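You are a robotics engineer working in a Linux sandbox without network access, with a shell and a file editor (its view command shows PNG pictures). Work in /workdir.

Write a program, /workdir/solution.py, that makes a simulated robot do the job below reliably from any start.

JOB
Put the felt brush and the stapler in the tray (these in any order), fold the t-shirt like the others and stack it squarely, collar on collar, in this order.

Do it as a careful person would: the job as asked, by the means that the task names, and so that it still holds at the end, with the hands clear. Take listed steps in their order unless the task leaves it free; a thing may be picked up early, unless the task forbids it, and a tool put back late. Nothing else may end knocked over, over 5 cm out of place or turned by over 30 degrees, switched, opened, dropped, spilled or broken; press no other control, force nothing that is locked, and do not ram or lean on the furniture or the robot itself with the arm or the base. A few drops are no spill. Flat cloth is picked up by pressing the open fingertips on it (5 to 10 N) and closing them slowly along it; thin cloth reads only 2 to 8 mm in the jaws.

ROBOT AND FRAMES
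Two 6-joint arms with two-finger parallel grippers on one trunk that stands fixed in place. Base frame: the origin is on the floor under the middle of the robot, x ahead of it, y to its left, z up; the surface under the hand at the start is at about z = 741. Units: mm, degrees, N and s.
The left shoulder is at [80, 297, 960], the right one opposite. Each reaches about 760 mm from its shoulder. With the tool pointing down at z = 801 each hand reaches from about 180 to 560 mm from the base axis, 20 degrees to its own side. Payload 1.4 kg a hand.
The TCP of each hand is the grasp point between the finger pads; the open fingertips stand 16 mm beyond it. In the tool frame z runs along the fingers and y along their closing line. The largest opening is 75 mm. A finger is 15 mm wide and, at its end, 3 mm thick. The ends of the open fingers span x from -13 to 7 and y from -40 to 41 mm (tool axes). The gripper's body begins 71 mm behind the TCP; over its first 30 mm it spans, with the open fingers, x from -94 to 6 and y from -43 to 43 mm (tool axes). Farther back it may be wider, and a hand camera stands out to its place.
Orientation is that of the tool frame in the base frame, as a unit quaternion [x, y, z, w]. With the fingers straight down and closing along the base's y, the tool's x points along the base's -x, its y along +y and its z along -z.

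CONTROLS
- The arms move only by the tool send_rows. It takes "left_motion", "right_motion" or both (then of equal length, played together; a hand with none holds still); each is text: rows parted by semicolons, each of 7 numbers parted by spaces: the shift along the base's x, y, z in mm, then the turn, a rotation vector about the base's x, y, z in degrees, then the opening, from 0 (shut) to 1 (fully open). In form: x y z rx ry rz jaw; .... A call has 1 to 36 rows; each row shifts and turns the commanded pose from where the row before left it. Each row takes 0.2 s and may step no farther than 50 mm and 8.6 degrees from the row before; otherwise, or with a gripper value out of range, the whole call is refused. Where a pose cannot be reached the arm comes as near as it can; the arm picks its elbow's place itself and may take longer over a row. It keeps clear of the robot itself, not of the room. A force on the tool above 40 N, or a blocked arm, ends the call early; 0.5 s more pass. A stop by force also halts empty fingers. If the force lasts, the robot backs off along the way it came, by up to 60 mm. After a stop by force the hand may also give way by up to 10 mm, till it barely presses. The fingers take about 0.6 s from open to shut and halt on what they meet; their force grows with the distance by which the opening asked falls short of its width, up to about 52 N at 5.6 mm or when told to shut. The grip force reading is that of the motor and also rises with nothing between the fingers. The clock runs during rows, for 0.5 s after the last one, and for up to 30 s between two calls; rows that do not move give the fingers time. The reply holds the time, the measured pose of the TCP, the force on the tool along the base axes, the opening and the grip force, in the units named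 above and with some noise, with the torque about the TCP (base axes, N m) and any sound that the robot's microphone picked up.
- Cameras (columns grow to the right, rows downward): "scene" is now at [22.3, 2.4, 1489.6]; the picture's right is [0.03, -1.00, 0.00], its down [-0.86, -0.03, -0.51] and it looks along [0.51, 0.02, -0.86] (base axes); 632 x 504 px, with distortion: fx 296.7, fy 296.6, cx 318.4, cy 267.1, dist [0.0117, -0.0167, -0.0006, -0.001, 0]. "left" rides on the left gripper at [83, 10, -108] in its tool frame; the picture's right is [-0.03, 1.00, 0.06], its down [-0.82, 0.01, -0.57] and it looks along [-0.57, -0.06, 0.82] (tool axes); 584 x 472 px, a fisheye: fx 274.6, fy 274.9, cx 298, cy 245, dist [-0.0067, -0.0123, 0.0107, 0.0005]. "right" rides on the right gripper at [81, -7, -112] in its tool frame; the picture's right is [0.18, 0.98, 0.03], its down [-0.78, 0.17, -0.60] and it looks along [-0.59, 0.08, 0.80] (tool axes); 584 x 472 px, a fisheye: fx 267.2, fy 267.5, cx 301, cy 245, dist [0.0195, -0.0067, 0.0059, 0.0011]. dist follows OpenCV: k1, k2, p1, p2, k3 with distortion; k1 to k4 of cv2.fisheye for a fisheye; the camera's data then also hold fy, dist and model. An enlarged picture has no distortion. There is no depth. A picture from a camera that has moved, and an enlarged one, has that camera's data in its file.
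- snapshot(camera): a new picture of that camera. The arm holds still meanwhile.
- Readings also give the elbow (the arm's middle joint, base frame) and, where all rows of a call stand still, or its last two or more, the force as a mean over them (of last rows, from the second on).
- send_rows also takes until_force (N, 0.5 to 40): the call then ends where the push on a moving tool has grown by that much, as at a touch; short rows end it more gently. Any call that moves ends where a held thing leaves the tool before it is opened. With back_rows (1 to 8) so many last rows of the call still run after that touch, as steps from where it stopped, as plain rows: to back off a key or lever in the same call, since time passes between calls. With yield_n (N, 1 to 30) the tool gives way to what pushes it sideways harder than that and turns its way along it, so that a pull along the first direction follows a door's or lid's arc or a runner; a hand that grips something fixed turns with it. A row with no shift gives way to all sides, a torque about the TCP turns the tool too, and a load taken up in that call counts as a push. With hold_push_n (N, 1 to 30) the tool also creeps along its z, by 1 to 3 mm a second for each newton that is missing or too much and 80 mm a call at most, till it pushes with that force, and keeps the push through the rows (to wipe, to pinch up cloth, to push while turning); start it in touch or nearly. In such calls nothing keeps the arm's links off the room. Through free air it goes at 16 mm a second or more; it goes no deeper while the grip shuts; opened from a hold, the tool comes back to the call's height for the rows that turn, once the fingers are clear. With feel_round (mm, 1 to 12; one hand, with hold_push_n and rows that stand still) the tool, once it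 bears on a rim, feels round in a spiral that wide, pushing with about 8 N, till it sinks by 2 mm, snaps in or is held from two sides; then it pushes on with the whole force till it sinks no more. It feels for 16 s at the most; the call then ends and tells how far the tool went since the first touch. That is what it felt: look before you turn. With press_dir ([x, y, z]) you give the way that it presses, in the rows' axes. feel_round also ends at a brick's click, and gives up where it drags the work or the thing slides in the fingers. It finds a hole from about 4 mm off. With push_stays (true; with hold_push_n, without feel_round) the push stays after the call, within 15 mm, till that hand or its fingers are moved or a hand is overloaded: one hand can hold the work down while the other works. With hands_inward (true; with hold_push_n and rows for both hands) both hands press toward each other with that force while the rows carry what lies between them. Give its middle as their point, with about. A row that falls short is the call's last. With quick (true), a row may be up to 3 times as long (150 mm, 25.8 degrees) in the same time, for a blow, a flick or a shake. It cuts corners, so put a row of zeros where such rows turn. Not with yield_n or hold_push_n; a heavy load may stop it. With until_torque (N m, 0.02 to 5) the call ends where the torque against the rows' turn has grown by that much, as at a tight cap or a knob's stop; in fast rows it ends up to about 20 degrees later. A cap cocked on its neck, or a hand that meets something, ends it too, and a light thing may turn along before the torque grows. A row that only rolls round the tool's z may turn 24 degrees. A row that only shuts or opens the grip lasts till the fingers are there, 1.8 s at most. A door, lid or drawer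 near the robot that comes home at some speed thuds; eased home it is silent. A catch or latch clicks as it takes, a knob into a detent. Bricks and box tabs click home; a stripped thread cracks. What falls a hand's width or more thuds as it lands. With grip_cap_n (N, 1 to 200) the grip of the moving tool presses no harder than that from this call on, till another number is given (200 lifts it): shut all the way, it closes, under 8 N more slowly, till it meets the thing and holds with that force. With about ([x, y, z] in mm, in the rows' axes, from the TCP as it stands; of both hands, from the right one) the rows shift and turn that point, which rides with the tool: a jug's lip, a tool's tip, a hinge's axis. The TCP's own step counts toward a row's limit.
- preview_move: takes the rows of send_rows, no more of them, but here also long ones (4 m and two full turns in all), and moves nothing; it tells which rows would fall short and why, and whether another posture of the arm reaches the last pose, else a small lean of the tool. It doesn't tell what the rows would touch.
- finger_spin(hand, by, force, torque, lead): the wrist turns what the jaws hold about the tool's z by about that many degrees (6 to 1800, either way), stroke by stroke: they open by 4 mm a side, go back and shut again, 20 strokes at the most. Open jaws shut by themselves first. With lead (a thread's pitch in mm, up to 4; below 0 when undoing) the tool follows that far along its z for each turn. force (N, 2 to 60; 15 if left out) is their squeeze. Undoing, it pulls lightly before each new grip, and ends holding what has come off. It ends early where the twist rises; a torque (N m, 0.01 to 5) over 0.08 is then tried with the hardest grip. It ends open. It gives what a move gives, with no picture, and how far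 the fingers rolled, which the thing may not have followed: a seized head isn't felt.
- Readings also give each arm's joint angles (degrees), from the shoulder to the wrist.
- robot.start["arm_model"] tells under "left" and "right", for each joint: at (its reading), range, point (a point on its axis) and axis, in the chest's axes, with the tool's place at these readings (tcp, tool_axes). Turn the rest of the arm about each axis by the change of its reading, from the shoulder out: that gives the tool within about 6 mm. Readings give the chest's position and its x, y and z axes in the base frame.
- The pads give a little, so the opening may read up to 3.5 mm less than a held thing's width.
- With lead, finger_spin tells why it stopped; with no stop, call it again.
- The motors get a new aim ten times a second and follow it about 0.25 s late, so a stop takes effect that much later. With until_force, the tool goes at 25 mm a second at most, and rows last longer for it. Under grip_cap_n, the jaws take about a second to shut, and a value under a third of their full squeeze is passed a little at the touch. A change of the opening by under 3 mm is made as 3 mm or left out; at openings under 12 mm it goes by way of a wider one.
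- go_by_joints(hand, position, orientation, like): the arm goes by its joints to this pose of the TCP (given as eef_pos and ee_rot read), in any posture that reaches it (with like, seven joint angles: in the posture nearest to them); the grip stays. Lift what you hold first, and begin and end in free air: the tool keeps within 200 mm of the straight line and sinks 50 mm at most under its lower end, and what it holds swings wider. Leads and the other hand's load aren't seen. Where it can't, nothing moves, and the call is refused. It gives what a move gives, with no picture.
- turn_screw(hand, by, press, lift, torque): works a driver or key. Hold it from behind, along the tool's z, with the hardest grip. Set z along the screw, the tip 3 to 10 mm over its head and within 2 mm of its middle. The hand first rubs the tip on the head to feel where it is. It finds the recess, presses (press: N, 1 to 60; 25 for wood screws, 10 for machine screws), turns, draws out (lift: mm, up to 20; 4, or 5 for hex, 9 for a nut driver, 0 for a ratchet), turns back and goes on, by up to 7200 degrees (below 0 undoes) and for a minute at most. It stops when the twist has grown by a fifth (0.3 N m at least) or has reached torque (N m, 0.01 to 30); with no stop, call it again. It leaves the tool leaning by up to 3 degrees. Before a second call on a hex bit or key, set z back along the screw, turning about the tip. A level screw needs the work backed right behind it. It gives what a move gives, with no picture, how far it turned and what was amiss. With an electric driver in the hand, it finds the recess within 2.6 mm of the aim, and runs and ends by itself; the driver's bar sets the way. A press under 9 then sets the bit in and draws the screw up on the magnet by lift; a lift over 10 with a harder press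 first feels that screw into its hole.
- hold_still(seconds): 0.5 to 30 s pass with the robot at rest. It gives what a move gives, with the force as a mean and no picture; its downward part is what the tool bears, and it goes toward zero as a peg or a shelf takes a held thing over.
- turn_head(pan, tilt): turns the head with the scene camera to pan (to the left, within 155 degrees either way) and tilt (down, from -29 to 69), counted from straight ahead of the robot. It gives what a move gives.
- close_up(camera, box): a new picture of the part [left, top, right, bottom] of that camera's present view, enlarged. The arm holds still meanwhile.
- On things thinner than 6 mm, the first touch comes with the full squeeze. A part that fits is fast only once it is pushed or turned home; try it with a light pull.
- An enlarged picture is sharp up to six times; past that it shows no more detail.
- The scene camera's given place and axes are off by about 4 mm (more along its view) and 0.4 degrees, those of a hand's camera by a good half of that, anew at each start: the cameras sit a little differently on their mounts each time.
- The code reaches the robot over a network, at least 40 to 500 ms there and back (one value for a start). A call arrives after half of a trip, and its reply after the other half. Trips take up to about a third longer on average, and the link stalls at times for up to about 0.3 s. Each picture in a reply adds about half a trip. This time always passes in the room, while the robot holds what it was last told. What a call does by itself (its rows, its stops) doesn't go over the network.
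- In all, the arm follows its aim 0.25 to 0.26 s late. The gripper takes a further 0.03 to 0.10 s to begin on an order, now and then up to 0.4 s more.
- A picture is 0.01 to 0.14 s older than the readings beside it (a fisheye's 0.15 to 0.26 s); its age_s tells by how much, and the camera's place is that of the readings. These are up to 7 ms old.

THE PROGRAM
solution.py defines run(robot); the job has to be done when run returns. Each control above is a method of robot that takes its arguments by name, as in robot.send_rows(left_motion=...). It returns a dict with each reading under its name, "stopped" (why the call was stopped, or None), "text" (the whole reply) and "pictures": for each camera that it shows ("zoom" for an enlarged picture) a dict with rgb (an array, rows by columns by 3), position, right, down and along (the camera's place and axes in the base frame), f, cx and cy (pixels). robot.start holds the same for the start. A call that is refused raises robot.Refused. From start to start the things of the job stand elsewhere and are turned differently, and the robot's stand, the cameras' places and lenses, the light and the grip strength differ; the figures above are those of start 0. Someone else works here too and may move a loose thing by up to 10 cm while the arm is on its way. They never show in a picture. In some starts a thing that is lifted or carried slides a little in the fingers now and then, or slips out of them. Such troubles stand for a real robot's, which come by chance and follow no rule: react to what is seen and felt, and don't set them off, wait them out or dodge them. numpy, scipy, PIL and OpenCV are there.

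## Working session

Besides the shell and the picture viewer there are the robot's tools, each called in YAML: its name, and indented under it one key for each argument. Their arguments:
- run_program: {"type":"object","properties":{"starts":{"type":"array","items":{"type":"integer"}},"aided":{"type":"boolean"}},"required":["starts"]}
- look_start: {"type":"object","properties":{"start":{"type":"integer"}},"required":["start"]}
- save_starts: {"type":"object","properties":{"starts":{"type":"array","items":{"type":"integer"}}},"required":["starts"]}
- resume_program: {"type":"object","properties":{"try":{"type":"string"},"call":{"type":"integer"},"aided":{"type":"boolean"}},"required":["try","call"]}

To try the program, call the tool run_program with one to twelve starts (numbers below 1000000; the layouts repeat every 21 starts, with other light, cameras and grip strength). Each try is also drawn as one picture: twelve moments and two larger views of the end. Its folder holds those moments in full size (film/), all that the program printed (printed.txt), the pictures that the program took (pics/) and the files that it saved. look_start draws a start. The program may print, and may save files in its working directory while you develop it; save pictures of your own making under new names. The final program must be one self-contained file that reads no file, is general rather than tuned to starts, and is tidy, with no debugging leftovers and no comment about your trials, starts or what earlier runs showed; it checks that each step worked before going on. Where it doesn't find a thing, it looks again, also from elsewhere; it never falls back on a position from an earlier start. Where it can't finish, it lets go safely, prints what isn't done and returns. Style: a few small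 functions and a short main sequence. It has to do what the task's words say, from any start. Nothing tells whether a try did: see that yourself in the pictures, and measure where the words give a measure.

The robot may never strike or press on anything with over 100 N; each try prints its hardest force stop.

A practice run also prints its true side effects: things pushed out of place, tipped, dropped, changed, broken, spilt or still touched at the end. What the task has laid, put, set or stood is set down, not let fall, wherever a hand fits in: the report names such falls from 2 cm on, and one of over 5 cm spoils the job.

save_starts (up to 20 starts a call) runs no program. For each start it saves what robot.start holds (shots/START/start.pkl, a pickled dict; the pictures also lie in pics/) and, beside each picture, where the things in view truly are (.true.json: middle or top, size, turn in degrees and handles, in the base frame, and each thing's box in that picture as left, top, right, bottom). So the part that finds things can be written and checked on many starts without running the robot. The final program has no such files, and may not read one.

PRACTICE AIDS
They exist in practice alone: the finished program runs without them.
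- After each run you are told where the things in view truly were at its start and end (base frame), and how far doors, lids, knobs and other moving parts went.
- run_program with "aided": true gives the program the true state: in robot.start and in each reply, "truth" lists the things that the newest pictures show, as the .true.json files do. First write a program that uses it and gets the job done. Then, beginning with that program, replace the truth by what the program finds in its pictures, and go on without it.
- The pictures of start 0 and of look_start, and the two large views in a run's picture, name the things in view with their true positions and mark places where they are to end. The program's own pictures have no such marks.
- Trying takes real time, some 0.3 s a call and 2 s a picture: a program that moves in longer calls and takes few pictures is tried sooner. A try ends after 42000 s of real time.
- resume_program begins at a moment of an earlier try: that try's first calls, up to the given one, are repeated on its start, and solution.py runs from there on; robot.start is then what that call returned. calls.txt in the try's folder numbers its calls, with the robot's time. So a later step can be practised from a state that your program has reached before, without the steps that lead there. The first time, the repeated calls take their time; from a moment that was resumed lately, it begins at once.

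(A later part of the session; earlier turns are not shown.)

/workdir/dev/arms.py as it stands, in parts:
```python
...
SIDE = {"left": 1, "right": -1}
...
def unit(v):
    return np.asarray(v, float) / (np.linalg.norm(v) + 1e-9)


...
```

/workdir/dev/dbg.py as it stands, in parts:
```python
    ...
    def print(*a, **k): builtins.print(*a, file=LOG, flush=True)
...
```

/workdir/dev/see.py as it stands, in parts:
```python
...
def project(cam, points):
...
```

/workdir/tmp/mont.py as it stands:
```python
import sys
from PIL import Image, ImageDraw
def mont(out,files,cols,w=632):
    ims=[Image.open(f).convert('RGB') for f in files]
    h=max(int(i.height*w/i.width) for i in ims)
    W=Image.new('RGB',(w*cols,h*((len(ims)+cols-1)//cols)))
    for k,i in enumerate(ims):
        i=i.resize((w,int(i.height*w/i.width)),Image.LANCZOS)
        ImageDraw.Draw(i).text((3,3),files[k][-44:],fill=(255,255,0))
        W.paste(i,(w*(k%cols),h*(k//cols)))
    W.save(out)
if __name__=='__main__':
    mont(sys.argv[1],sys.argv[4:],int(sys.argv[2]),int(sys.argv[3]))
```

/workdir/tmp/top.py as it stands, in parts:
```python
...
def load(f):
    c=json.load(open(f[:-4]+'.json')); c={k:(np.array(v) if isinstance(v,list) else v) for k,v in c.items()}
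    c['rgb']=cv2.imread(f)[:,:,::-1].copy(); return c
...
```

```bash
cd /workdir; f=""; for s in 1 10 2 4; do f="$f $(ls runs/008_start$s/pics/*zoom.png | sed -n '2,4p') $(ls runs/008_start$s/pics/*left.png | tail -1)"; done; python3 tmp/mont.py tmp/a.png 4 440 $f
f=""; for s in 15 6 0; do f="$f $(ls runs/008_start$s/pics/*zoom.png | sed -n '2,4p') $(ls runs/008_start$s/pics/*left.png | tail -1)"; done; python3 tmp/mont.py tmp/b.png 4 440 $f; for s in 1 10 2 4 15 6 0 3; do echo == $s; grep -E "^print|^ua|^extent|short|stopped" runs/008_start$s/log.txt | cut -c1-250; grep -A1 " n1 hold" runs/008_start$s/log.txt | grep n2 | cut -c1-200; done
```

```text
== 1
print 405 -12 [ 82. 133.] 52.1 expected [425.   9.] 55
ua -59.32052323129193
extent [-87. 154.] [-100.  121.] area 47340
print 400 -6 [ 74. 140.] 55.8 expected [405. -12.] 52.12501525878906
t20.4 r359 n2  | l [462 228 767] tilt1 F[ 4 -2 -1] w3.0 g58 | r [493 -89 765] tilt1 F[ 1  1 -1] w3.6 g12 
t50.5 r930 n2  | l [389 141 774] tilt13 F[ 5  0 -1] w6.3 g25 | r [282   2 776] tilt27 F[ 1  3 -4] w4.0 g58 
== 10
print 408 -92 [ 81. 138.] 54.8 expected [425. -67.] 55
ua -60.05157125044529
extent [-80. 167.] [-119.  117.] area 53132
print 406 -86 [ 80. 138.] 58.7 expected [408. -92.] 54.782405853271484
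t20.0 r328 n2  | l [485 156 757] tilt1 F[ 2 -1 -1] w1.8 g51 | r [ 474 -171  762] tilt1 F[ 1  1 -2] w4.2 g8 
t50.4 r886 n2  | l [381  58 764] tilt13 F[ 1  0 -1] w4.2 g51 | r [281 -84 769] tilt27 F[ 2  3 -4] w3.1 g15 
== 2
print 406 50 [ 82. 133.] 53.1 expected [425.  74.] 55
ua -46.80002225429571
extent [-68. 166.] [-106.  116.] area 47052
print 410 51 [ 80. 138.] 56.3 expected [406.  50.] 53.13010025024414
t24.4 r340 n2  | l [461 292 772] tilt1 F[ 3 -1 -2] w4.9 g11 | r [464 -25 770] tilt1 F[3 1 0] w3.1 g35 
t61.6 r1021 n2  | l [385 204 779] tilt13 F[ 1  0 -1] w3.9 g53 | r [292  75 780] tilt28 F[ 1  1 -1] w4.1 g53 
== 4
print 408 -134 [ 79. 136.] 55.0 expected [ 425. -122.] 55
ua -48.74779601701718
extent [-83. 162.] [-110.  130.] area 52400
print 392 -128 [ 79. 127.] 53.1 expected [ 408. -134.] 55.00798034667969
t25.5 r469 n2  | l [477  94 755] tilt1 F[ 5 -2 -1] w3.0 g60 | r [ 434 -222  763] tilt1 F[ 0  0 -2] w3.3 g23 
t60.2 r1117 n2  | l [381  11 764] tilt14 F[ 5 -3 -1] w6.3 g19 | r [ 289 -118  775] tilt27 F[ 0  0 -3] w6.6 g24 
== 15
print 427 -99 [ 83. 139.] 49.6 expected [425. -69.] 55
ua -60.88008827226679
extent [-88. 154.] [-124.  111.] area 51744
print 418 -93 [ 82. 132.] 50.4 expected [427. -99.] 49.63546371459961
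t21.3 r384 n2  | l [456 149 761] tilt1 F[ 4 -2 -1] w4.5 g15 | r [ 418 -166  768] tilt1 F[ 2  0 -2] w3.1 g59 
t49.8 r897 n2  | l [419  56 767] tilt13 F[ 5 -1  0] w4.5 g59 | r [304 -80 778] tilt28 F[ 0  0 -3] w4.5 g59 
== 6
print 418 -10 [ 78. 142.] 52.1 expected [425.  27.] 55
ua -47.48022562663937
extent [-72. 183.] [-125.  117.] area 54988
print 415 -11 [ 84. 135.] 49.4 expected [418. -10.] 52.12501525878906
t20.4 r362 n2  | l [428 237 771] tilt0 F[2 0 0] w3.4 g51 | r [434 -64 765] tilt1 F[ 1  1 -1] w2.8 g51 
t49.6 r957 n2  | l [404 144 772] tilt13 F[ 5 -1 -3] w5.0 g51 | r [302  16 775] tilt28 F[ 2  2 -2] w5.3 g12 
== 0
print 395 173 [105.  26.] 39.0 expected [425.  67.] 55
ua -108.05761084136469
t39.6 r461 n26  | l [423 328 786] tilt12 F[-6  0  2] w41.2 g0 | r [246 184 807] tilt26 F[2 7 0] w41.0 g0 ERR[ 8  1 22] right hand : row 26 (row 26: the arm would meet the robot's body; short by 19.0 mm and 1.0 degrees)
t40.5 r462 n5  | l [422 328 779] tilt12 F[-1  0  1] w41.2 g0 ERR[ 5  0 26] | r [245 184 806] tilt26 F[0 1 0] w41.0 g0 ERR[ 6  1 55] right hand : row 1 (row 1: the arm would meet the robot's body; short by 11.0 mm and 0.0 degrees)
t58.5 r507 n15  | l [418 317 784] tilt12 F[ 6  0 -2] w0.0 g30 ERR[-4 -2 -4] | r [258 162 796] tilt23 F[0 0 0] w0.0 g30 ERR[ 11 -15   8] right hand : row 15 (row 15: the arm would meet the robot's body; short by 21.0 mm and 3.0 degrees)
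extent [-157.  140.] [-173.  228.] area 68272
print 391 172 [112.  26.] 36.9 expected [395. 173.] 38.990997314453125
t16.7 r176 n2  | l [440 284 773] tilt1 F[ 2  0 -2] w1.4 g52 | r [416 -38 768] tilt1 F[3 0 0] w0.0 g40 
t47.8 r496 n2  | l [420 326 769] tilt13 F[ 2  0 -2] w0.0 g29 | r [244 182 805] tilt25 F[-3 -5 -1] w0.0 g30 
== 3
print 520 -14 [ 35. 201.] 97.4 expected [425. -10.] 55
t15.1 r200 n2  | l [464 210 774] tilt1 F[ 1  0 -2] w0.0 g39 | r [ 429 -110  777] tilt1 F[ 0  0 -2] w1.9 g51 
```

View /workdir/tmp/a.png

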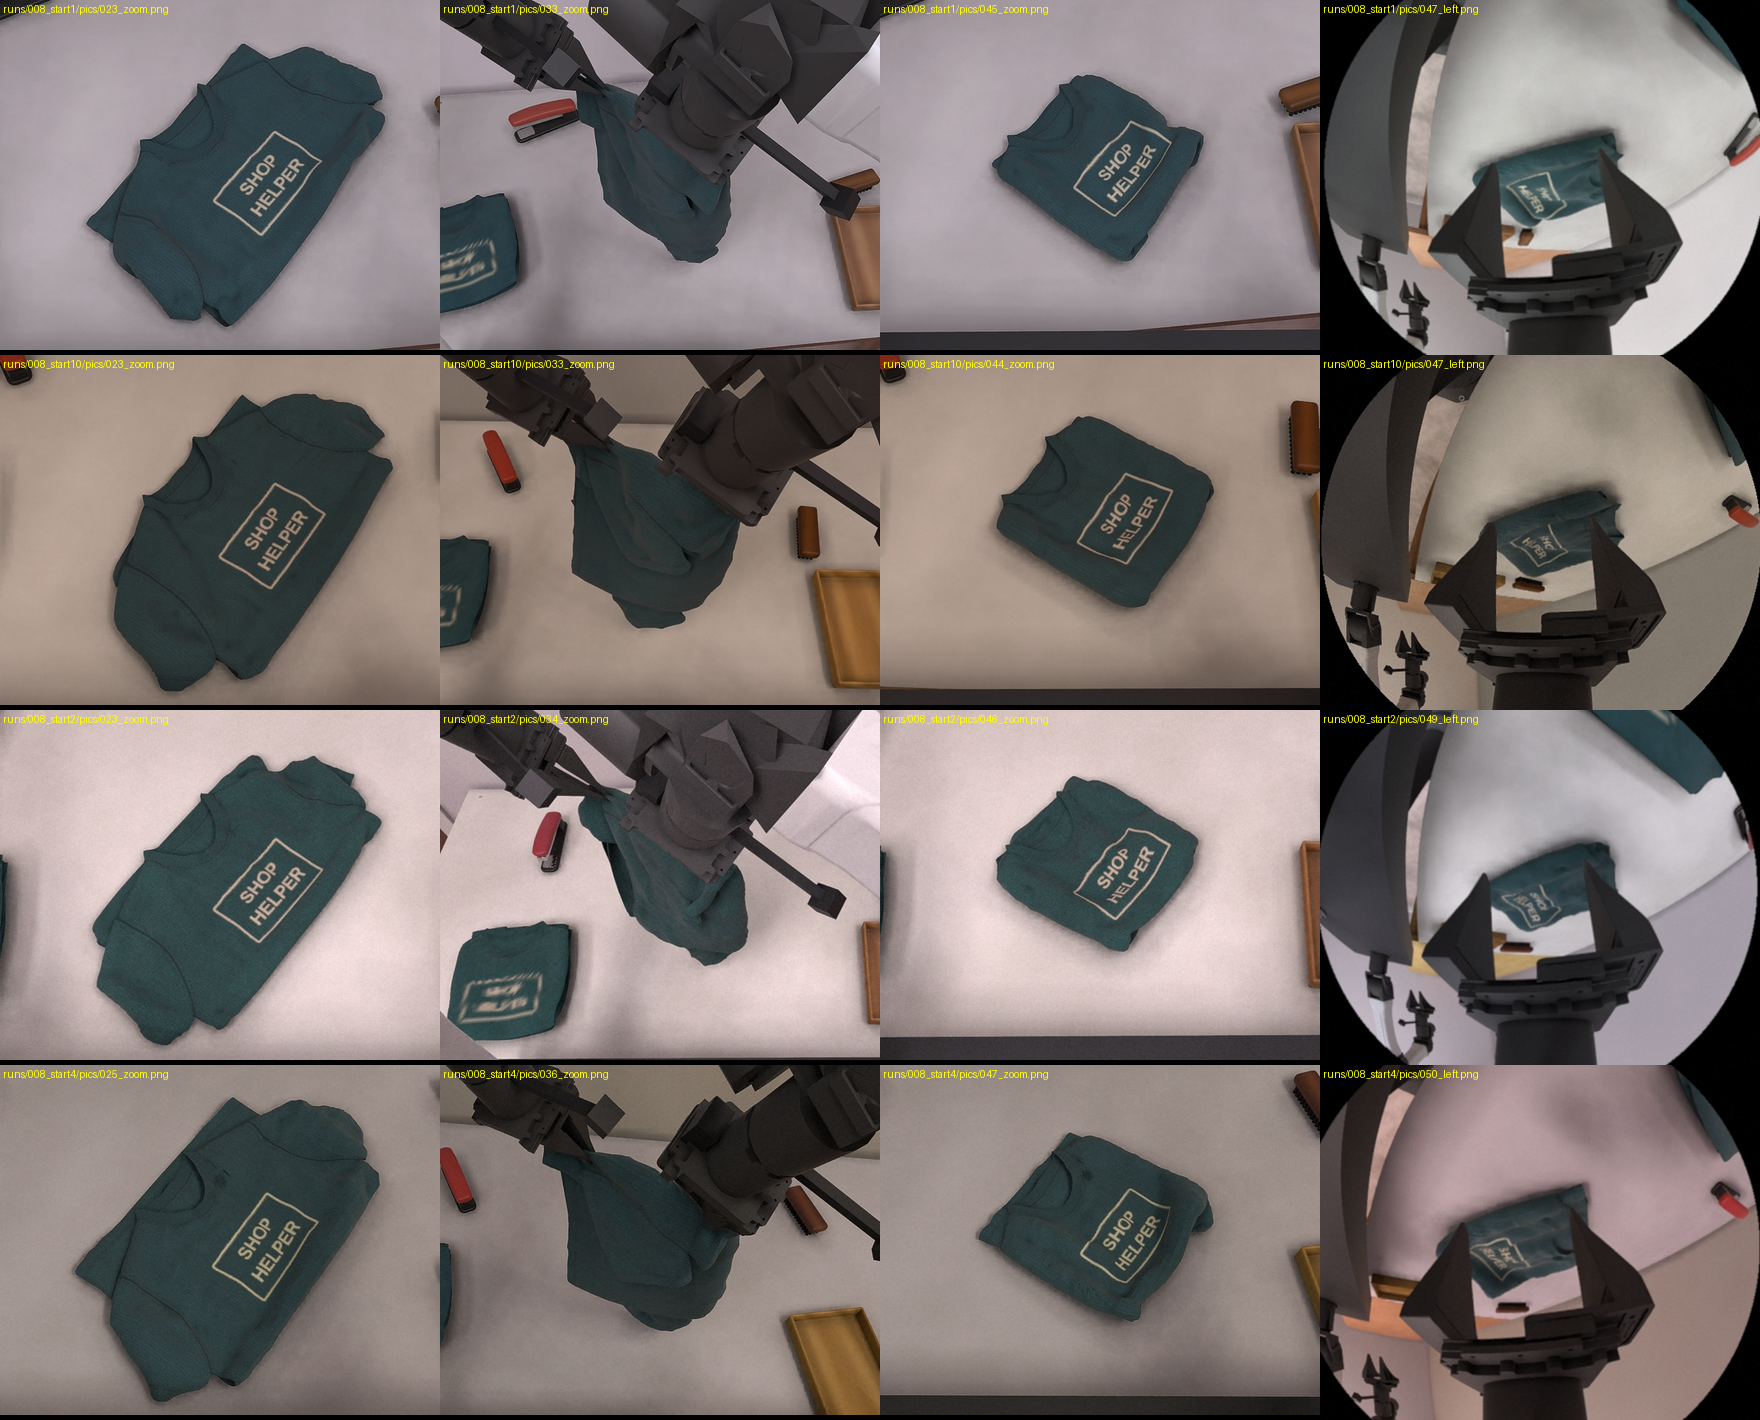

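View /workdir/tmp/b.png

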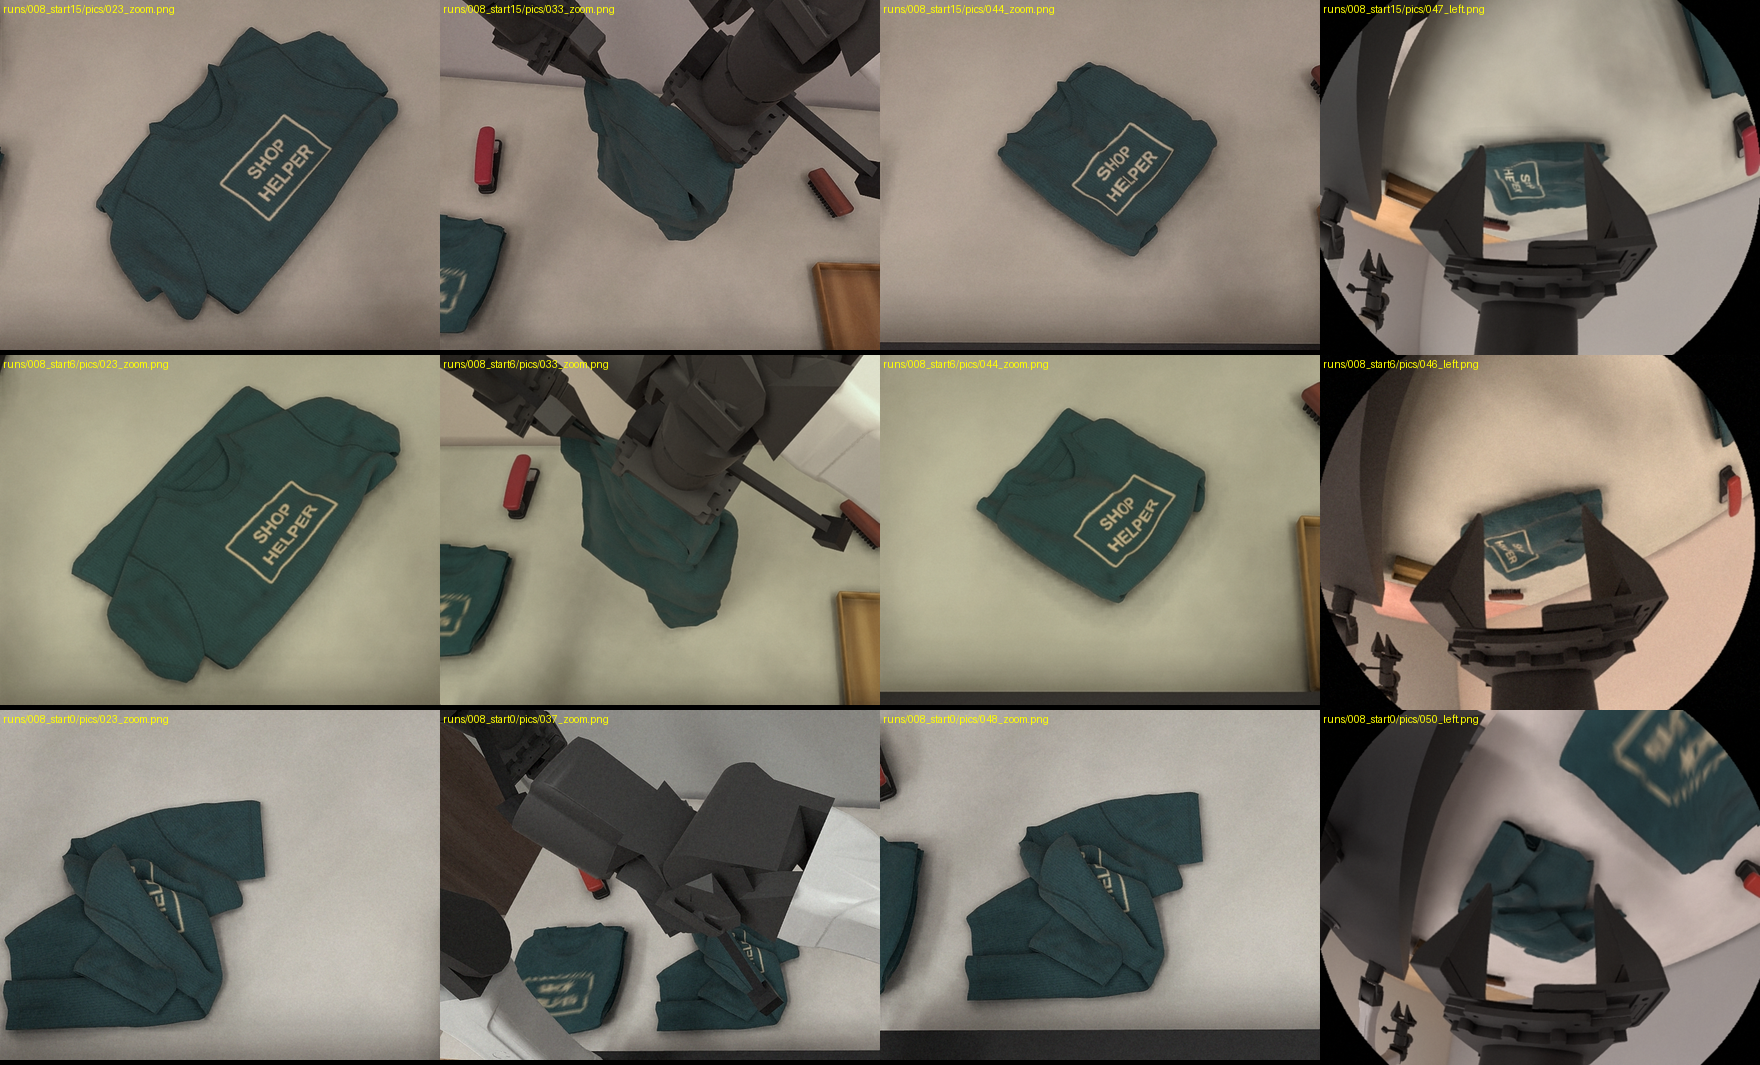

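```bash
cd /workdir
for s in 24 45 13; do echo == $s; grep -E "^PILE|^PUSH|short|stopped|leant" runs/008_start$s/log.txt | cut -c1-200| sed 's/\.0//g' | head -16; done; sed -n 5,16p runs/008_start45/log.txt | cut -c1-150;  python3 tmp/mont.py tmp/a.png 4 440 $(ls runs/008_start45/pics/*left.png | head -5 | tail -4) $(ls runs/008_start45/pics/*scene.png | sed -n '4,7p')
```

```text
== 24
PILE start [([426, 479, 779], -97, 0), ([435, 480, 758], -100, 0)]
PUSH 0 -80 0 100 20 0 [295. 414.]
PILE  []
PUSH 180 -80 0 100 20 0 [557. 544.]
t35.6 r62 n22  | l [179  98 867] tilt31 F[-1  2  0] w0 g34 ERR[-121   -2  -83] left hand : row 21 (row 21: the arm would meet the robot's body; short by 8 mm and 1 degrees) heard: thud, thud, th
PILE  []
PUSH 0 -80 -30 100 20 0 [295. 414.]
PILE  []
PUSH 180 -80 -30 100 20 0 [557. 544.]
PILE  []
PUSH 0 80 30 120 -30 0 [315. 573.]
PILE  []
PUSH 180 80 30 120 -30 0 [537. 385.]
PILE  []
== 45
PILE start [([426, 479, 779], -97, 0), ([435, 480, 758], -100, 0)]
PUSH 0 0 0 80 0 1 [305. 494.]
PILE  []
PUSH 180 0 0 80 0 1 [547. 464.]
t37.8 r49 n20  | l [195 198 848] tilt32 F[0 0 0] w75 g0 ERR[-105   98 -102] left hand : row 17 (row 17: the arm would meet the robot's body; short by 17 mm and 1 degrees)
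PILE  [([244, 430, 779], -130, 0), ([244, 439, 730], -135, 0)]
PUSH 0 -55 -20 120 25 1 [115. 466.]
t39.5 r53 n33  | l [195 198 849] tilt31 F[ 0  0 -1] w75 g0 ERR[  86 -274   78] left hand : row 1 (row 1: the arm would meet the robot's body; short by 10 mm and 5 degrees)
t41.7 r55 n32  | l [180 244 836] tilt30 F[ 1 -1 -1] w75 g0 ERR[  36 -179   65] left hand : row 6 (row 6: the arm would meet the robot's body; short by 10 mm and 6 degrees)
t43.5 r57 n30  | l [180 244 836] tilt30 F[1 1 0] w75 g0 ERR[  -9 -139   65] left hand : row 1 (row 1: the arm would meet the robot's body; short by 7 mm and 6 degrees)
t44.6 r59 n20  | l [180 246 835] tilt30 F[ 2 -1 -1] w75 g0 ERR[-120  146 -115] left hand : row 1 (row 1: the arm would meet the robot's body; short by 24 mm and 2 degrees)
PILE  [([244, 430, 779], -130, 0), ([244, 439, 730], -135, 0)]
PUSH 180 -55 -20 120 25 1 [373. 394.]
PILE  []
PUSH 0 -55 -30 120 35 1 [115. 466.]
t64.2 r87 n33  | l [137 392 882] tilt1 F[ 0 -2 -1] w75 g0 ERR[ 28 -79 111] left hand : row 21 (row 21: the arm would meet the robot's body; short by 11 mm and 4 degrees)
== 13
PILE start [([417, 454, 776], -97, 0), ([426, 454, 755], -100, 0)]
PUSH 0 -85 -45 140 30 0 [286. 385.]
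PILE  [([422, 473, 776], -62, 0), ([428, 455, 755], -99, 0)]
PUSH 180 -85 -45 140 30 0 [490. 605.]
PILE  [([415, 462, 776], -49, 0), ([427, 455, 755], -98, 0)]
PUSH 0 85 15 140 -30 0 [267. 446.]
PILE  [([494, 449, 776], -91, 0), ([463, 459, 755], -116, 0)]
PUSH 180 85 15 140 -30 0 [614. 362.]
PILE  []
t9.5 r10 n10  | l [319 352 932] tilt0 F[-6  0 -2] w45.0 g0 
PUSH 0 0 0 80 0 1 [305. 494.]
t13.0 r13 n13  | l [295 493 772] tilt0 F[-4  0  2] w75.0 g0 
t14.7 r16 n4  | l [328 488 773] tilt2 F[-4 -1  2] w75.0 g0 ERR[-9 -2  2] 
t17.1 r21 n5  | l [375 486 773] tilt1 F[-4 -1  3] w75.0 g0 
t21.7 r25 n18  | l [314 103 946] tilt3 F[-2  2 -1] w75.0 g0 ERR[14  3 -4] 
PILE  []
PUSH 180 0 0 80 0 1 [547. 464.]
t28.1 r32 n25  | l [589 460 804] tilt17 F[8 1 8] w75.0 g0 ERR[34 -4 33] 
t30.4 r36 n7  | l [572 464 798] tilt14 F[ 3 -5 15] w75.0 g0 ERR[56 -4 27] 
t33.5 r42 n8  | l [539 472 786] tilt13 F[12 -6 27] w75.0 g0 ERR[63 -1 15] 
t37.8 r49 n20  | l [195 198 848] tilt32 F[0 0 0] w75.0 g0 ERR[-105   98 -102] left hand : row 17 (row 17: the arm would meet the robot's body; short b
```

View /workdir/tmp/a.png

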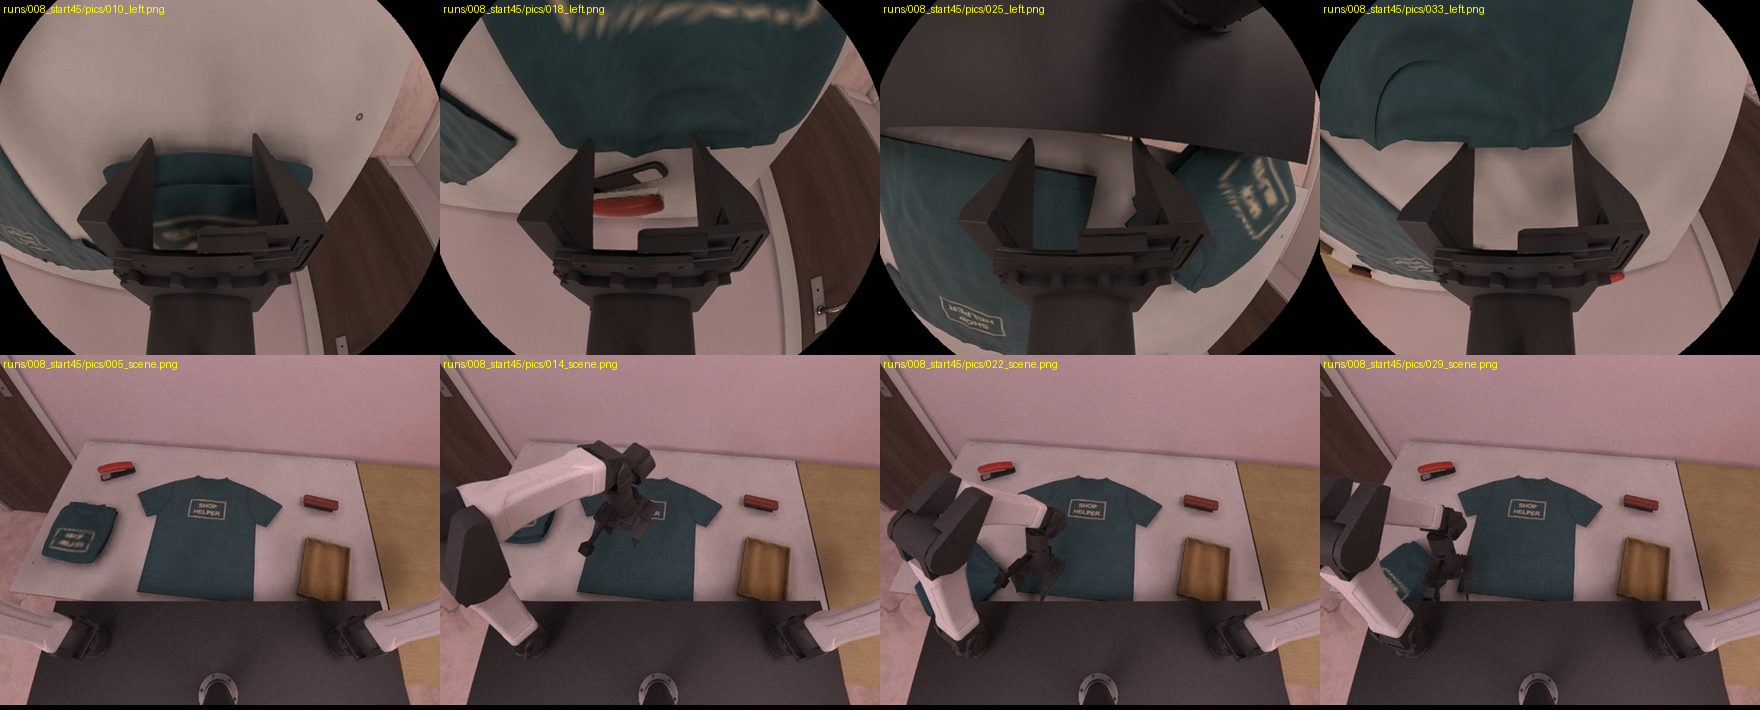

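View /workdir/runs/008_start13/film.png

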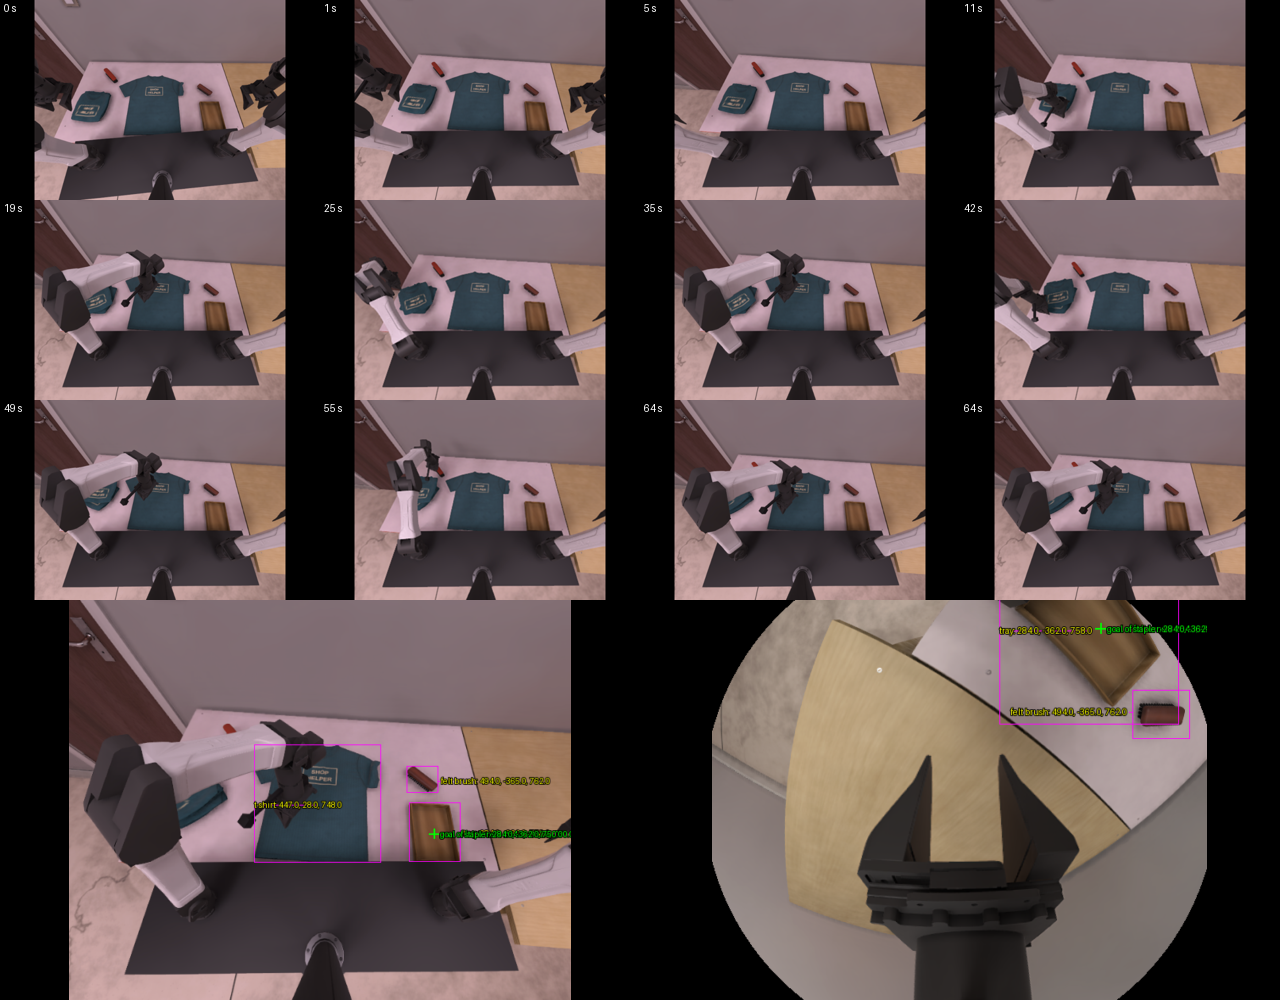

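```bash
cd /workdir
sed -n 3,14p runs/008_start3/log.txt | cut -c1-170;  sed -n 4,10p runs/008_start0/log.txt | cut -c1-170; grep -v "^##" runs/008_start10/log.txt | cut -c1-170 | sed -n 2,26p
```

```text
## start {'centre': [456, 47, 750], 'corners': [[217, 256, 750], [179, -107, 751], [553, -240, 751], [612, 306, 751]], 'top_z': 755, 'own_corners': [[217, 256, 750], [179
t10.8 r10 n28  | l [463 209 784] tilt0 F[-2  1  2] w30.0 g0 | r [ 429 -114  784] tilt1 F[-2 -1  2] w30.0 g0 
t11.8 r61 n2  | l [467 208 766] tilt0 F[-4  0  4] w30.0 g0 ERR[3 1 6] | r [ 434 -111  768] tilt1 F[-6 -4  6] w30.0 g0 ERR[4 0 8] 
t12.9 r123 n3 hold_,press | l [467 208 766] tilt0 F[-2  0  7] w30.0 g0 | r [ 434 -110  767] tilt1 F[-2 -2  7] w30.0 g0 
t14.1 r169 n1 hold_,press | l [466 209 765] tilt1 F[-3  0  7] w0.0 g38 | r [ 436 -108  767] tilt1 F[-6 -4  9] w1.9 g51 
t15.1 r200 n2  | l [464 210 774] tilt1 F[ 1  0 -2] w0.0 g39 | r [ 429 -110  777] tilt1 F[ 0  0 -2] w1.9 g51 
t17.2 r252 n8  | l [ 465  206 1045] tilt13 F[-5  2 -3] w0.0 g39 | r [ 433 -114 1041] tilt10 F[-4 -1 -3] w1.9 g51 
## up {'centre': [441, -61, 836], 'corners': [[293, -73, 750], [489, -184, 770], [590, 102, 751], [263, 36, 750]], 'top_z': 1032, 'own_corners': [[263, 36, 750], [361, -7
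t20.6 r331 n13  | l [ 395  226 1022] tilt7 F[1 0 0] w0.0 g39 | r [ 656   42 1021] tilt61 F[-13  -7  -4] w1.9 g51 
t23.8 r442 n13  | l [244  10 785] tilt7 F[-2  5  1] w0.0 g38 | r [ 508 -169  787] tilt2 F[2 0 1] w1.9 g51 ERR[2 5 3] 
t24.8 r472 n1  | l [244   9 785] tilt7 F[-1  0  1] w21.9 g0 | r [ 507 -170  786] tilt1 F[ 3  1 -1] w23.0 g0 
t25.9 r491 n3  | l [243   7 854] tilt7 F[ 1  0 -1] w21.9 g0 | r [ 505 -172  854] tilt1 F[-6 -1 -1] w23.0 g0 
t11.2 r10 n27  | l [439 284 781] tilt0 F[0 0 2] w38.0 g0 | r [424 -37 777] tilt1 F[-2 -1  1] w38.0 g0 
t12.3 r31 n2  | l [442 284 758] tilt0 F[-6  1  6] w38.0 g0 | r [421 -36 762] tilt0 F[2 1 6] w37.8 g0 ERR[ 2 -1  9] 
t13.6 r76 n3 hold_,press | l [442 285 757] tilt0 F[-3  0  6] w37.8 g0 | r [421 -36 762] tilt0 F[ 1 -1  7] w37.8 g0 
t15.6 r144 n1 hold_,press | l [450 285 757] tilt2 F[-2 -1  8] w1.4 g52 | r [427 -32 760] tilt2 F[-1 -2  8] w0.0 g40 
t16.7 r176 n2  | l [440 284 773] tilt1 F[ 2  0 -2] w1.4 g52 | r [416 -38 768] tilt1 F[3 0 0] w0.0 g40 
t19.0 r228 n8  | l [ 437  286 1026] tilt7 F[-4  2 -4] w1.4 g52 ERR[-3  2 -6] | r [ 420  -31 1034] tilt12 F[0 0 0] w0.0 g40 
## up {'centre': [442, 228, 831], 'corners': [[361, 374, 772], [427, 35, 748], [542, 27, 744], [482, 347, 786]], 'top_z': 1018, 'own_corners': [[482, 347, 786], [408, 202
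t10.8 r10 n27  | l [485 155 776] tilt0 F[-5  3  1] w38.0 g0 | r [ 472 -173  779] tilt1 F[-2 -1  2] w38.0 g0 
t12.3 r76 n2  | l [485 156 757] tilt0 F[-1  1  2] w28.9 g0 | r [ 474 -172  758] tilt0 F[-2 -1  3] w37.2 g0 ERR[0 1 6] 
t13.5 r113 n3 hold_,press | l [488 155 756] tilt1 F[-2  1  5] w37.4 g0 | r [ 474 -172  758] tilt0 F[-3 -1  7] w37.2 g1 
t19.1 r297 n1 hold_,press | l [489 154 754] tilt1 F[-4  1 10] w1.8 g51 | r [ 478 -169  757] tilt1 F[-1 -1 10] w4.4 g8 
t20.0 r328 n2  | l [485 156 757] tilt1 F[ 2 -1 -1] w1.8 g51 | r [ 474 -171  762] tilt1 F[ 1  1 -2] w4.2 g8 
t22.2 r382 n8  | l [ 482  155 1029] tilt14 F[-7  3 -4] w1.8 g52 | r [ 472 -175 1032] tilt10 F[6 1 3] w4.4 g7 
t25.8 r468 n14  | l [ 397  175 1021] tilt7 F[-6  2 -5] w1.8 g51 ERR[6 1 5] | r [ 660  -19 1015] tilt55 F[-4 -2 -1] w4.2 g7 
t29.3 r560 n15  | l [238 -44 778] tilt14 F[-2  6  2] w1.8 g51 | r [ 513 -233  776] tilt1 F[7 1 0] w4.2 g7 
t30.4 r592 n1  | l [238 -44 778] tilt15 F[0 0 1] w22.9 g0 | r [ 513 -233  775] tilt1 F[ 2  1 -1] w22.1 g0 
t31.6 r611 n3  | l [238 -49 843] tilt14 F[ 6 -7  0] w22.9 g0 | r [ 514 -233  844] tilt1 F[ 1  1 -1] w22.1 g0 
t36.2 r614 n20  | l [169 558 963] tilt0 F[-2 -6 -2] w45.0 g0 | r [ 172 -563  964] tilt1 F[0 1 0] w45.0 g0 
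print 408 -92 [ 81. 138.] 54.8 expected [425. -67.] 55
ua -60.05157125044529
t41.5 r621 n22  | l [386  62 788] tilt12 F[-1  0  2] w40.8 g0 | r [282 -84 786] tilt27 F[-1  0  1] w41.1 g0 
t42.7 r640 n3  | l [384  60 762] tilt12 F[-1  2  6] w41.1 g0 ERR[ 0  0 11] | r [288 -78 759] tilt29 F[-4 -3 10] w41.1 g0 ERR[6 7 9] 
t43.9 r677 n3 hold_,press | l [384  60 762] tilt12 F[-2  4 10] w41.1 g0 | r [290 -76 759] tilt30 F[-2 -1  9] w41.1 g0 
t49.4 r851 n1 hold_,press | l [386  54 760] tilt14 F[-2  3 13] w4.2 g50 | r [297 -67 757] tilt33 F[-2 -2 13] w3.4 g16 
t50.4 r886 n2  | l [381  58 764] tilt13 F[ 1  0 -1] w4.2 g51 | r [281 -84 769] tilt27 F[ 2  3 -4] w3.1 g15 
t53.8 r981 n14  | l [ 402   45 1131] tilt29 F[ 1 -2  0] w4.2 g51 ERR[ 0  0 -9] | r [ 303  -98 1138] tilt30 F[2 1 3] w3.1 g14 
t56.6 r1057 n10  | l [577 -77 970] tilt45 F[-4  3 -1] w4.2 g51 ERR[-3  4  5] | r [ 478 -224  967] tilt27 F[-2  1 -2] w3.1 g14 
t60.3 r1153 n15  | l [389  53 788] tilt33 F[ 3 -1 -1] w3.9 g51 ERR[ 4 -4  2] | r [287 -86 784] tilt39 F[ 0 -4  3] w3.1 g14 
t61.3 r1175 n1  | l [388  53 788] tilt33 F[ 1  1 -1] w20.0 g0 | r [287 -86 784] tilt39 F[ 0 -1  1] w20.0 g0 
t62.5 r1200 n3  | l [379  68 852] tilt33 F[ 0  0 -2] w20.0 g0 | r [269 -91 845] tilt33 F[ 0  0 -1] w20.0 g0 
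t67.7 r1209 n23  | r [ 169 -558  960] tilt0 F[-2  5 -2] w45.0 g0 
t71.5 r1212 n16  | l [171 559 964] tilt0 F[ 0 -2 -1] w45.0 g0 
```

```bash
cd /workdir; cat > tmp/lay.py <<'E'
import json,numpy as np,glob
def layout(L):
    D={}
    for s in (L,L+21):
      for f in glob.glob(f'/workdir/shots/{s}/pics/000_*.true.json'):
        for t in json.load(open(f))['things']:
            if 'centre' not in t: continue
            k=t['name']
            if k=='folded t-shirt':
                D.setdefault('piles',[]).append(t); continue
            D.setdefault(k,t)
    if 'piles' in D: D['pile']=min(D['piles'],key=lambda t:t['centre'][0])
    return D
if __name__=='__main__':
  for L in range(21):
    D=layout(L); o=[L]
    for k,b in (('stapler',300),('felt brush',-300)):
        if k not in D: o.append('-');continue
        t=D[k]; q=np.array(t['centre'][:2])-[60,b]
        o+=[k[:2],np.int32(t['centre'][:2]),'r',int(np.linalg.norm(q)),'off',int((t['yaw']-np.degrees(np.arctan2(q[1],q[0]))+90)%180-90),t['tilt']]
    t=D['tray']; o+=['tray',np.int32(t['centre'][:2]),np.int32(t['size']),int(t['yaw']+90)]
    if 'pile' in D: o+=['pile',np.int32(D['pile']['centre'][:2]),int(D['pile']['yaw']+90)]
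    print(*o)
E
python3 tmp/lay.py; python3 - <<'E'
import json,glob
from PIL import Image
W=Image.new('RGB',(1600,800))
k=0
for s in range(0,40,2):
    T=json.load(open(f'/workdir/shots/{s}/pics/000_scene.true.json'))['things']; im=Image.open(f'/workdir/shots/{s}/pics/000_scene.png')
    for nm in ('stapler','felt brush'):
        for t in T:
            if t['name']==nm:
                b=t['box'];x,y=(b[0]+b[2])//2,(b[1]+b[3])//2
                W.paste(im.crop((x-40,y-35,x+40,y+65)).resize((160,200),Image.BICUBIC),(160*(k%10),200*(k//10)));k+=1
W.save('/workdir/tmp/a.png')
E
```

```text
0 st [596 554] r 593 off 3 0 fe [ 469 -278] r 409 off 22 0 tray [ 276 -249] [135 213  30] -6 pile [331 526] 5
1 st [725 380] r 669 off -66 0 fe [ 534 -300] r 474 off -70 0 tray [ 372 -333] [151 212  28] 3 pile [382 477] 22
2 st [674 476] r 638 off -12 0 fe [ 531 -294] r 471 off 8 0 tray [ 347 -273] [149 207  28] -3 pile [333 468] 8
3 st [709 410] r 658 off -78 0 fe [ 545 -384] r 492 off 83 0 tray [ 282 -345] [146 208  27] -18 pile [426 479] -7
4 st [701 285] r 641 off 27 0 fe [ 629 -444] r 586 off 31 0 tray [ 278 -442] [139 228  27] 7 pile [416 357] 8
5 st [663 438] r 618 off 44 0 fe [ 533 -296] r 473 off -78 0 tray [ 371 -302] [135 225  29] 6 pile [369 466] 11
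6 st [679 411] r 628 off -14 0 fe [ 582 -325] r 522 off 35 0 tray [ 299 -313] [147 230  26] -3 pile [405 501] -3
7 st [529 526] r 520 off 47 0 fe [ 557 -233] r 501 off 26 0 tray [ 318 -298] [155 220  30] 6 pile [327 517] 12
8 st [679 580] r 679 off 27 0 fe [ 532 -222] r 478 off 75 0 tray [ 312 -240] [135 225  28] -5 pile [354 572] -5
9 st [675 454] r 633 off -56 0 fe [ 551 -324] r 491 off 52 0 tray [ 355 -290] [147 226  29] -4 pile [398 513] 20
10 st [739 298] r 679 off 26 0 fe [ 543 -346] r 485 off -2 0 tray [ 339 -413] [150 223  30] -2 pile [414 384] 3
11 st [730 327] r 670 off 9 0 fe [ 554 -428] r 510 off 61 0 tray [ 291 -425] [154 217  29] -4 pile [406 369] -20
12 st [668 548] r 656 off 87 0 fe [ 549 -239] r 492 off 31 0 tray [ 307 -300] [143 227  30] 17 pile [370 547] -3
13 st [687 368] r 630 off 32 0 fe [ 494 -365] r 438 off 49 0 tray [ 284 -362] [137 208  26] -5 pile [417 454] -7
14 st [782 330] r 722 off 15 0 fe [ 513 -377] r 459 off -41 0 tray [ 288 -357] [142 217  28] -14
15 st [616 319] r 556 off 1 0 fe [ 532 -401] r 482 off 34 0 tray [ 265 -404] [135 205  28] -2 pile [352 367] -8
16 st [605 424] r 558 off 34 0 fe [ 566 -353] r 508 off -1 0 tray [ 359 -362] [148 215  28] 4 pile [347 418] -20
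17 st [639 417] r 590 off -19 0 fe [ 496 -263] r 437 off -79 0 tray [ 321 -313] [135 217  29] 12 pile [257 479] -2
18 st [681 455] r 640 off 53 0 fe [ 574 -305] r 514 off -12 0 tray [ 340 -326] [136 217  30] -5 pile [494 483] -15
19 st [512 428] r 469 off 85 0 fe [ 597 -272] r 537 off 89 0 tray [ 294 -349] [146 212  27] 13 pile [321 465] 0
20 st [532 402] r 482 off 64 0 fe [ 577 -383] r 523 off -40 0 tray [ 294 -423] [143 221  29] -5 pile [313 334] 7Traceback (most recent call last):
  File "<stdin>", line 10, in <module>
KeyError: 'box'
```

View /workdir/tmp/a.png

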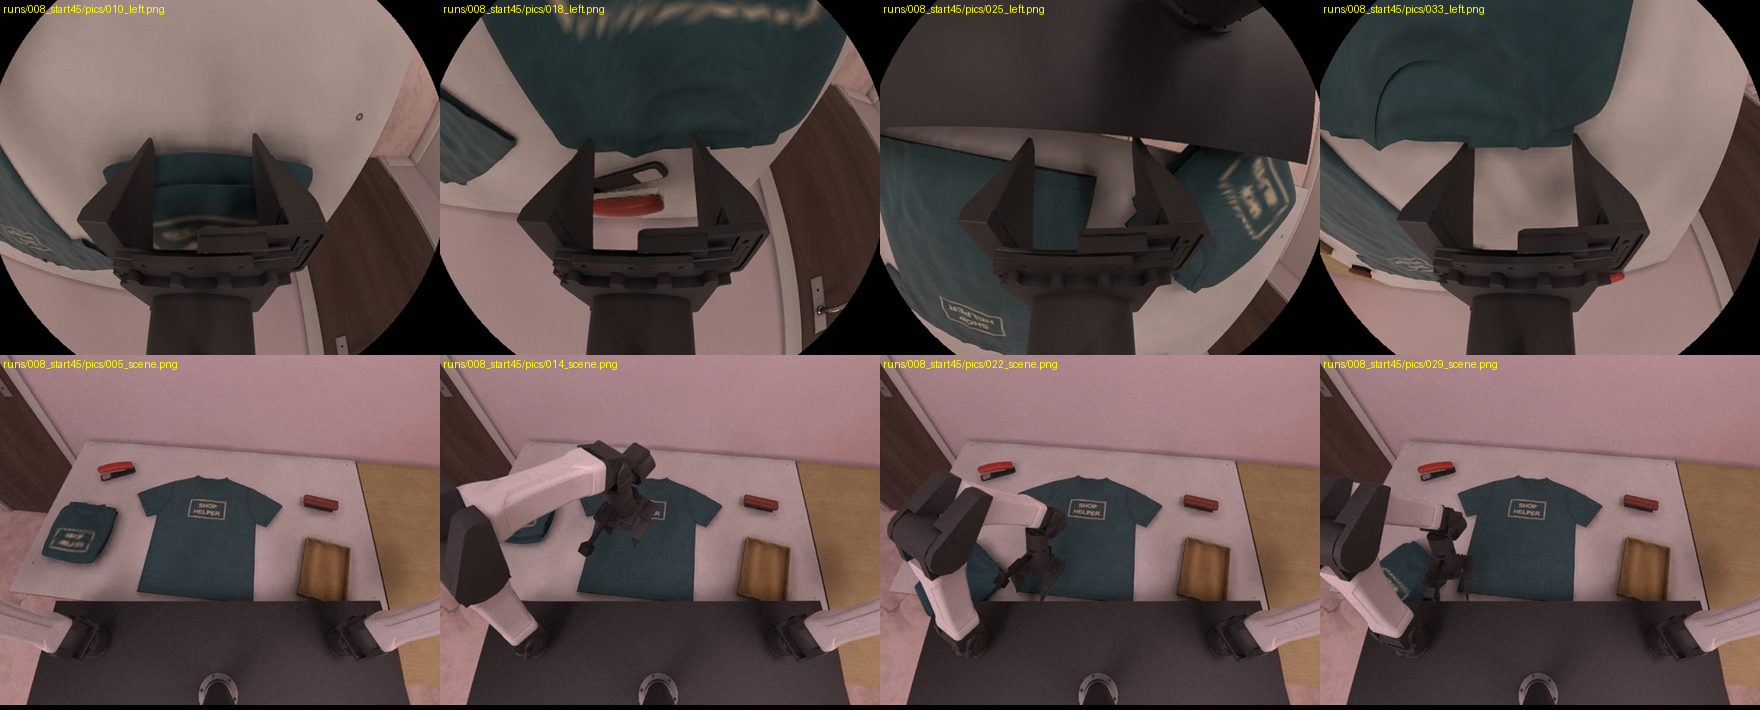

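```bash
cd /workdir; cat > tmp/prof.py <<'E'
import pickle,sys
exec(open('dev/arms.py').read()); exec(open('dev/see.py').read())
from PIL import Image
def plane(s,h,camn,kind,off=0):
    S=pickle.load(open(f'shots/{s}/start.pkl','rb')); cam=S['pictures'][camn]
    R=Rot.from_quat(S[h+'_ee_rot']); p=np.array(S[h+'_eef_pos'])
    a,b=np.meshgrid(np.arange(-130,130,.6),np.arange(-220,40,.6))
    P=np.stack([a,0*a+off,b],-1) if kind=='xz' else np.stack([0*a+off,a,b],-1)
    uv=project(cam,p+R.apply(P.reshape(-1,3)).reshape(P.shape)).astype(np.float32)
    im=np.uint8(255*(cv2.remap(np.array(cam['rgb']),uv[...,0],uv[...,1],cv2.INTER_CUBIC)/255.)**.55)
    for v in range(-200,130,50):
        cv2.line(im,(int((v+130)/.6),0),(int((v+130)/.6),999),(0,255,0) if v==0 else (255,255,0)); cv2.line(im,(0,int((v+220)/.6)),(999,int((v+220)/.6)),(0,255,0) if v==0 else (255,255,0))
    return im
best=[]
for s in range(40):
    S=pickle.load(open(f'shots/{s}/start.pkl','rb')); cam=S['pictures']['scene']
    for h in SIDE:
        p=np.array(S[h+'_eef_pos']); uv=project(cam,p+[0,0,100]); d=unit(p-cam['position'])
        if 20<uv[0]<610: best.append((abs(d[1]),s,h,np.round(Rot.from_quat(S[h+'_ee_rot']).inv().apply(np.array(S['pictures'][h]['position'])-p))))
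best.sort(key=lambda b:-b[0]); print(best[:3]); C=np.array([b[3] for b in best]); print(C.min(0),C.max(0))
Image.fromarray(np.hstack([plane(s,h,'scene','xz',-39*SIDE[h]) for _,s,h,_ in best[:2]]+[plane(3,'left','left','yz',-15)])).save('tmp/a.png')
E
python3 tmp/prof.py; python3 tmp/mont.py tmp/b.png 2 700 runs/008_start2/pics/034_zoom.png runs/007_start3/pics/030_zoom.png
```

```text
[(np.float64(0.7034656482405419), 4, 'right', array([  77.,   -8., -106.])), (np.float64(0.6861922827139768), 29, 'left', array([  78.,    5., -106.])), (np.float64(0.6852175629807197), 31, 'right', array([  84.,   -9., -108.]))]
[  77.  -13. -112.] [  88.   14. -105.]
```

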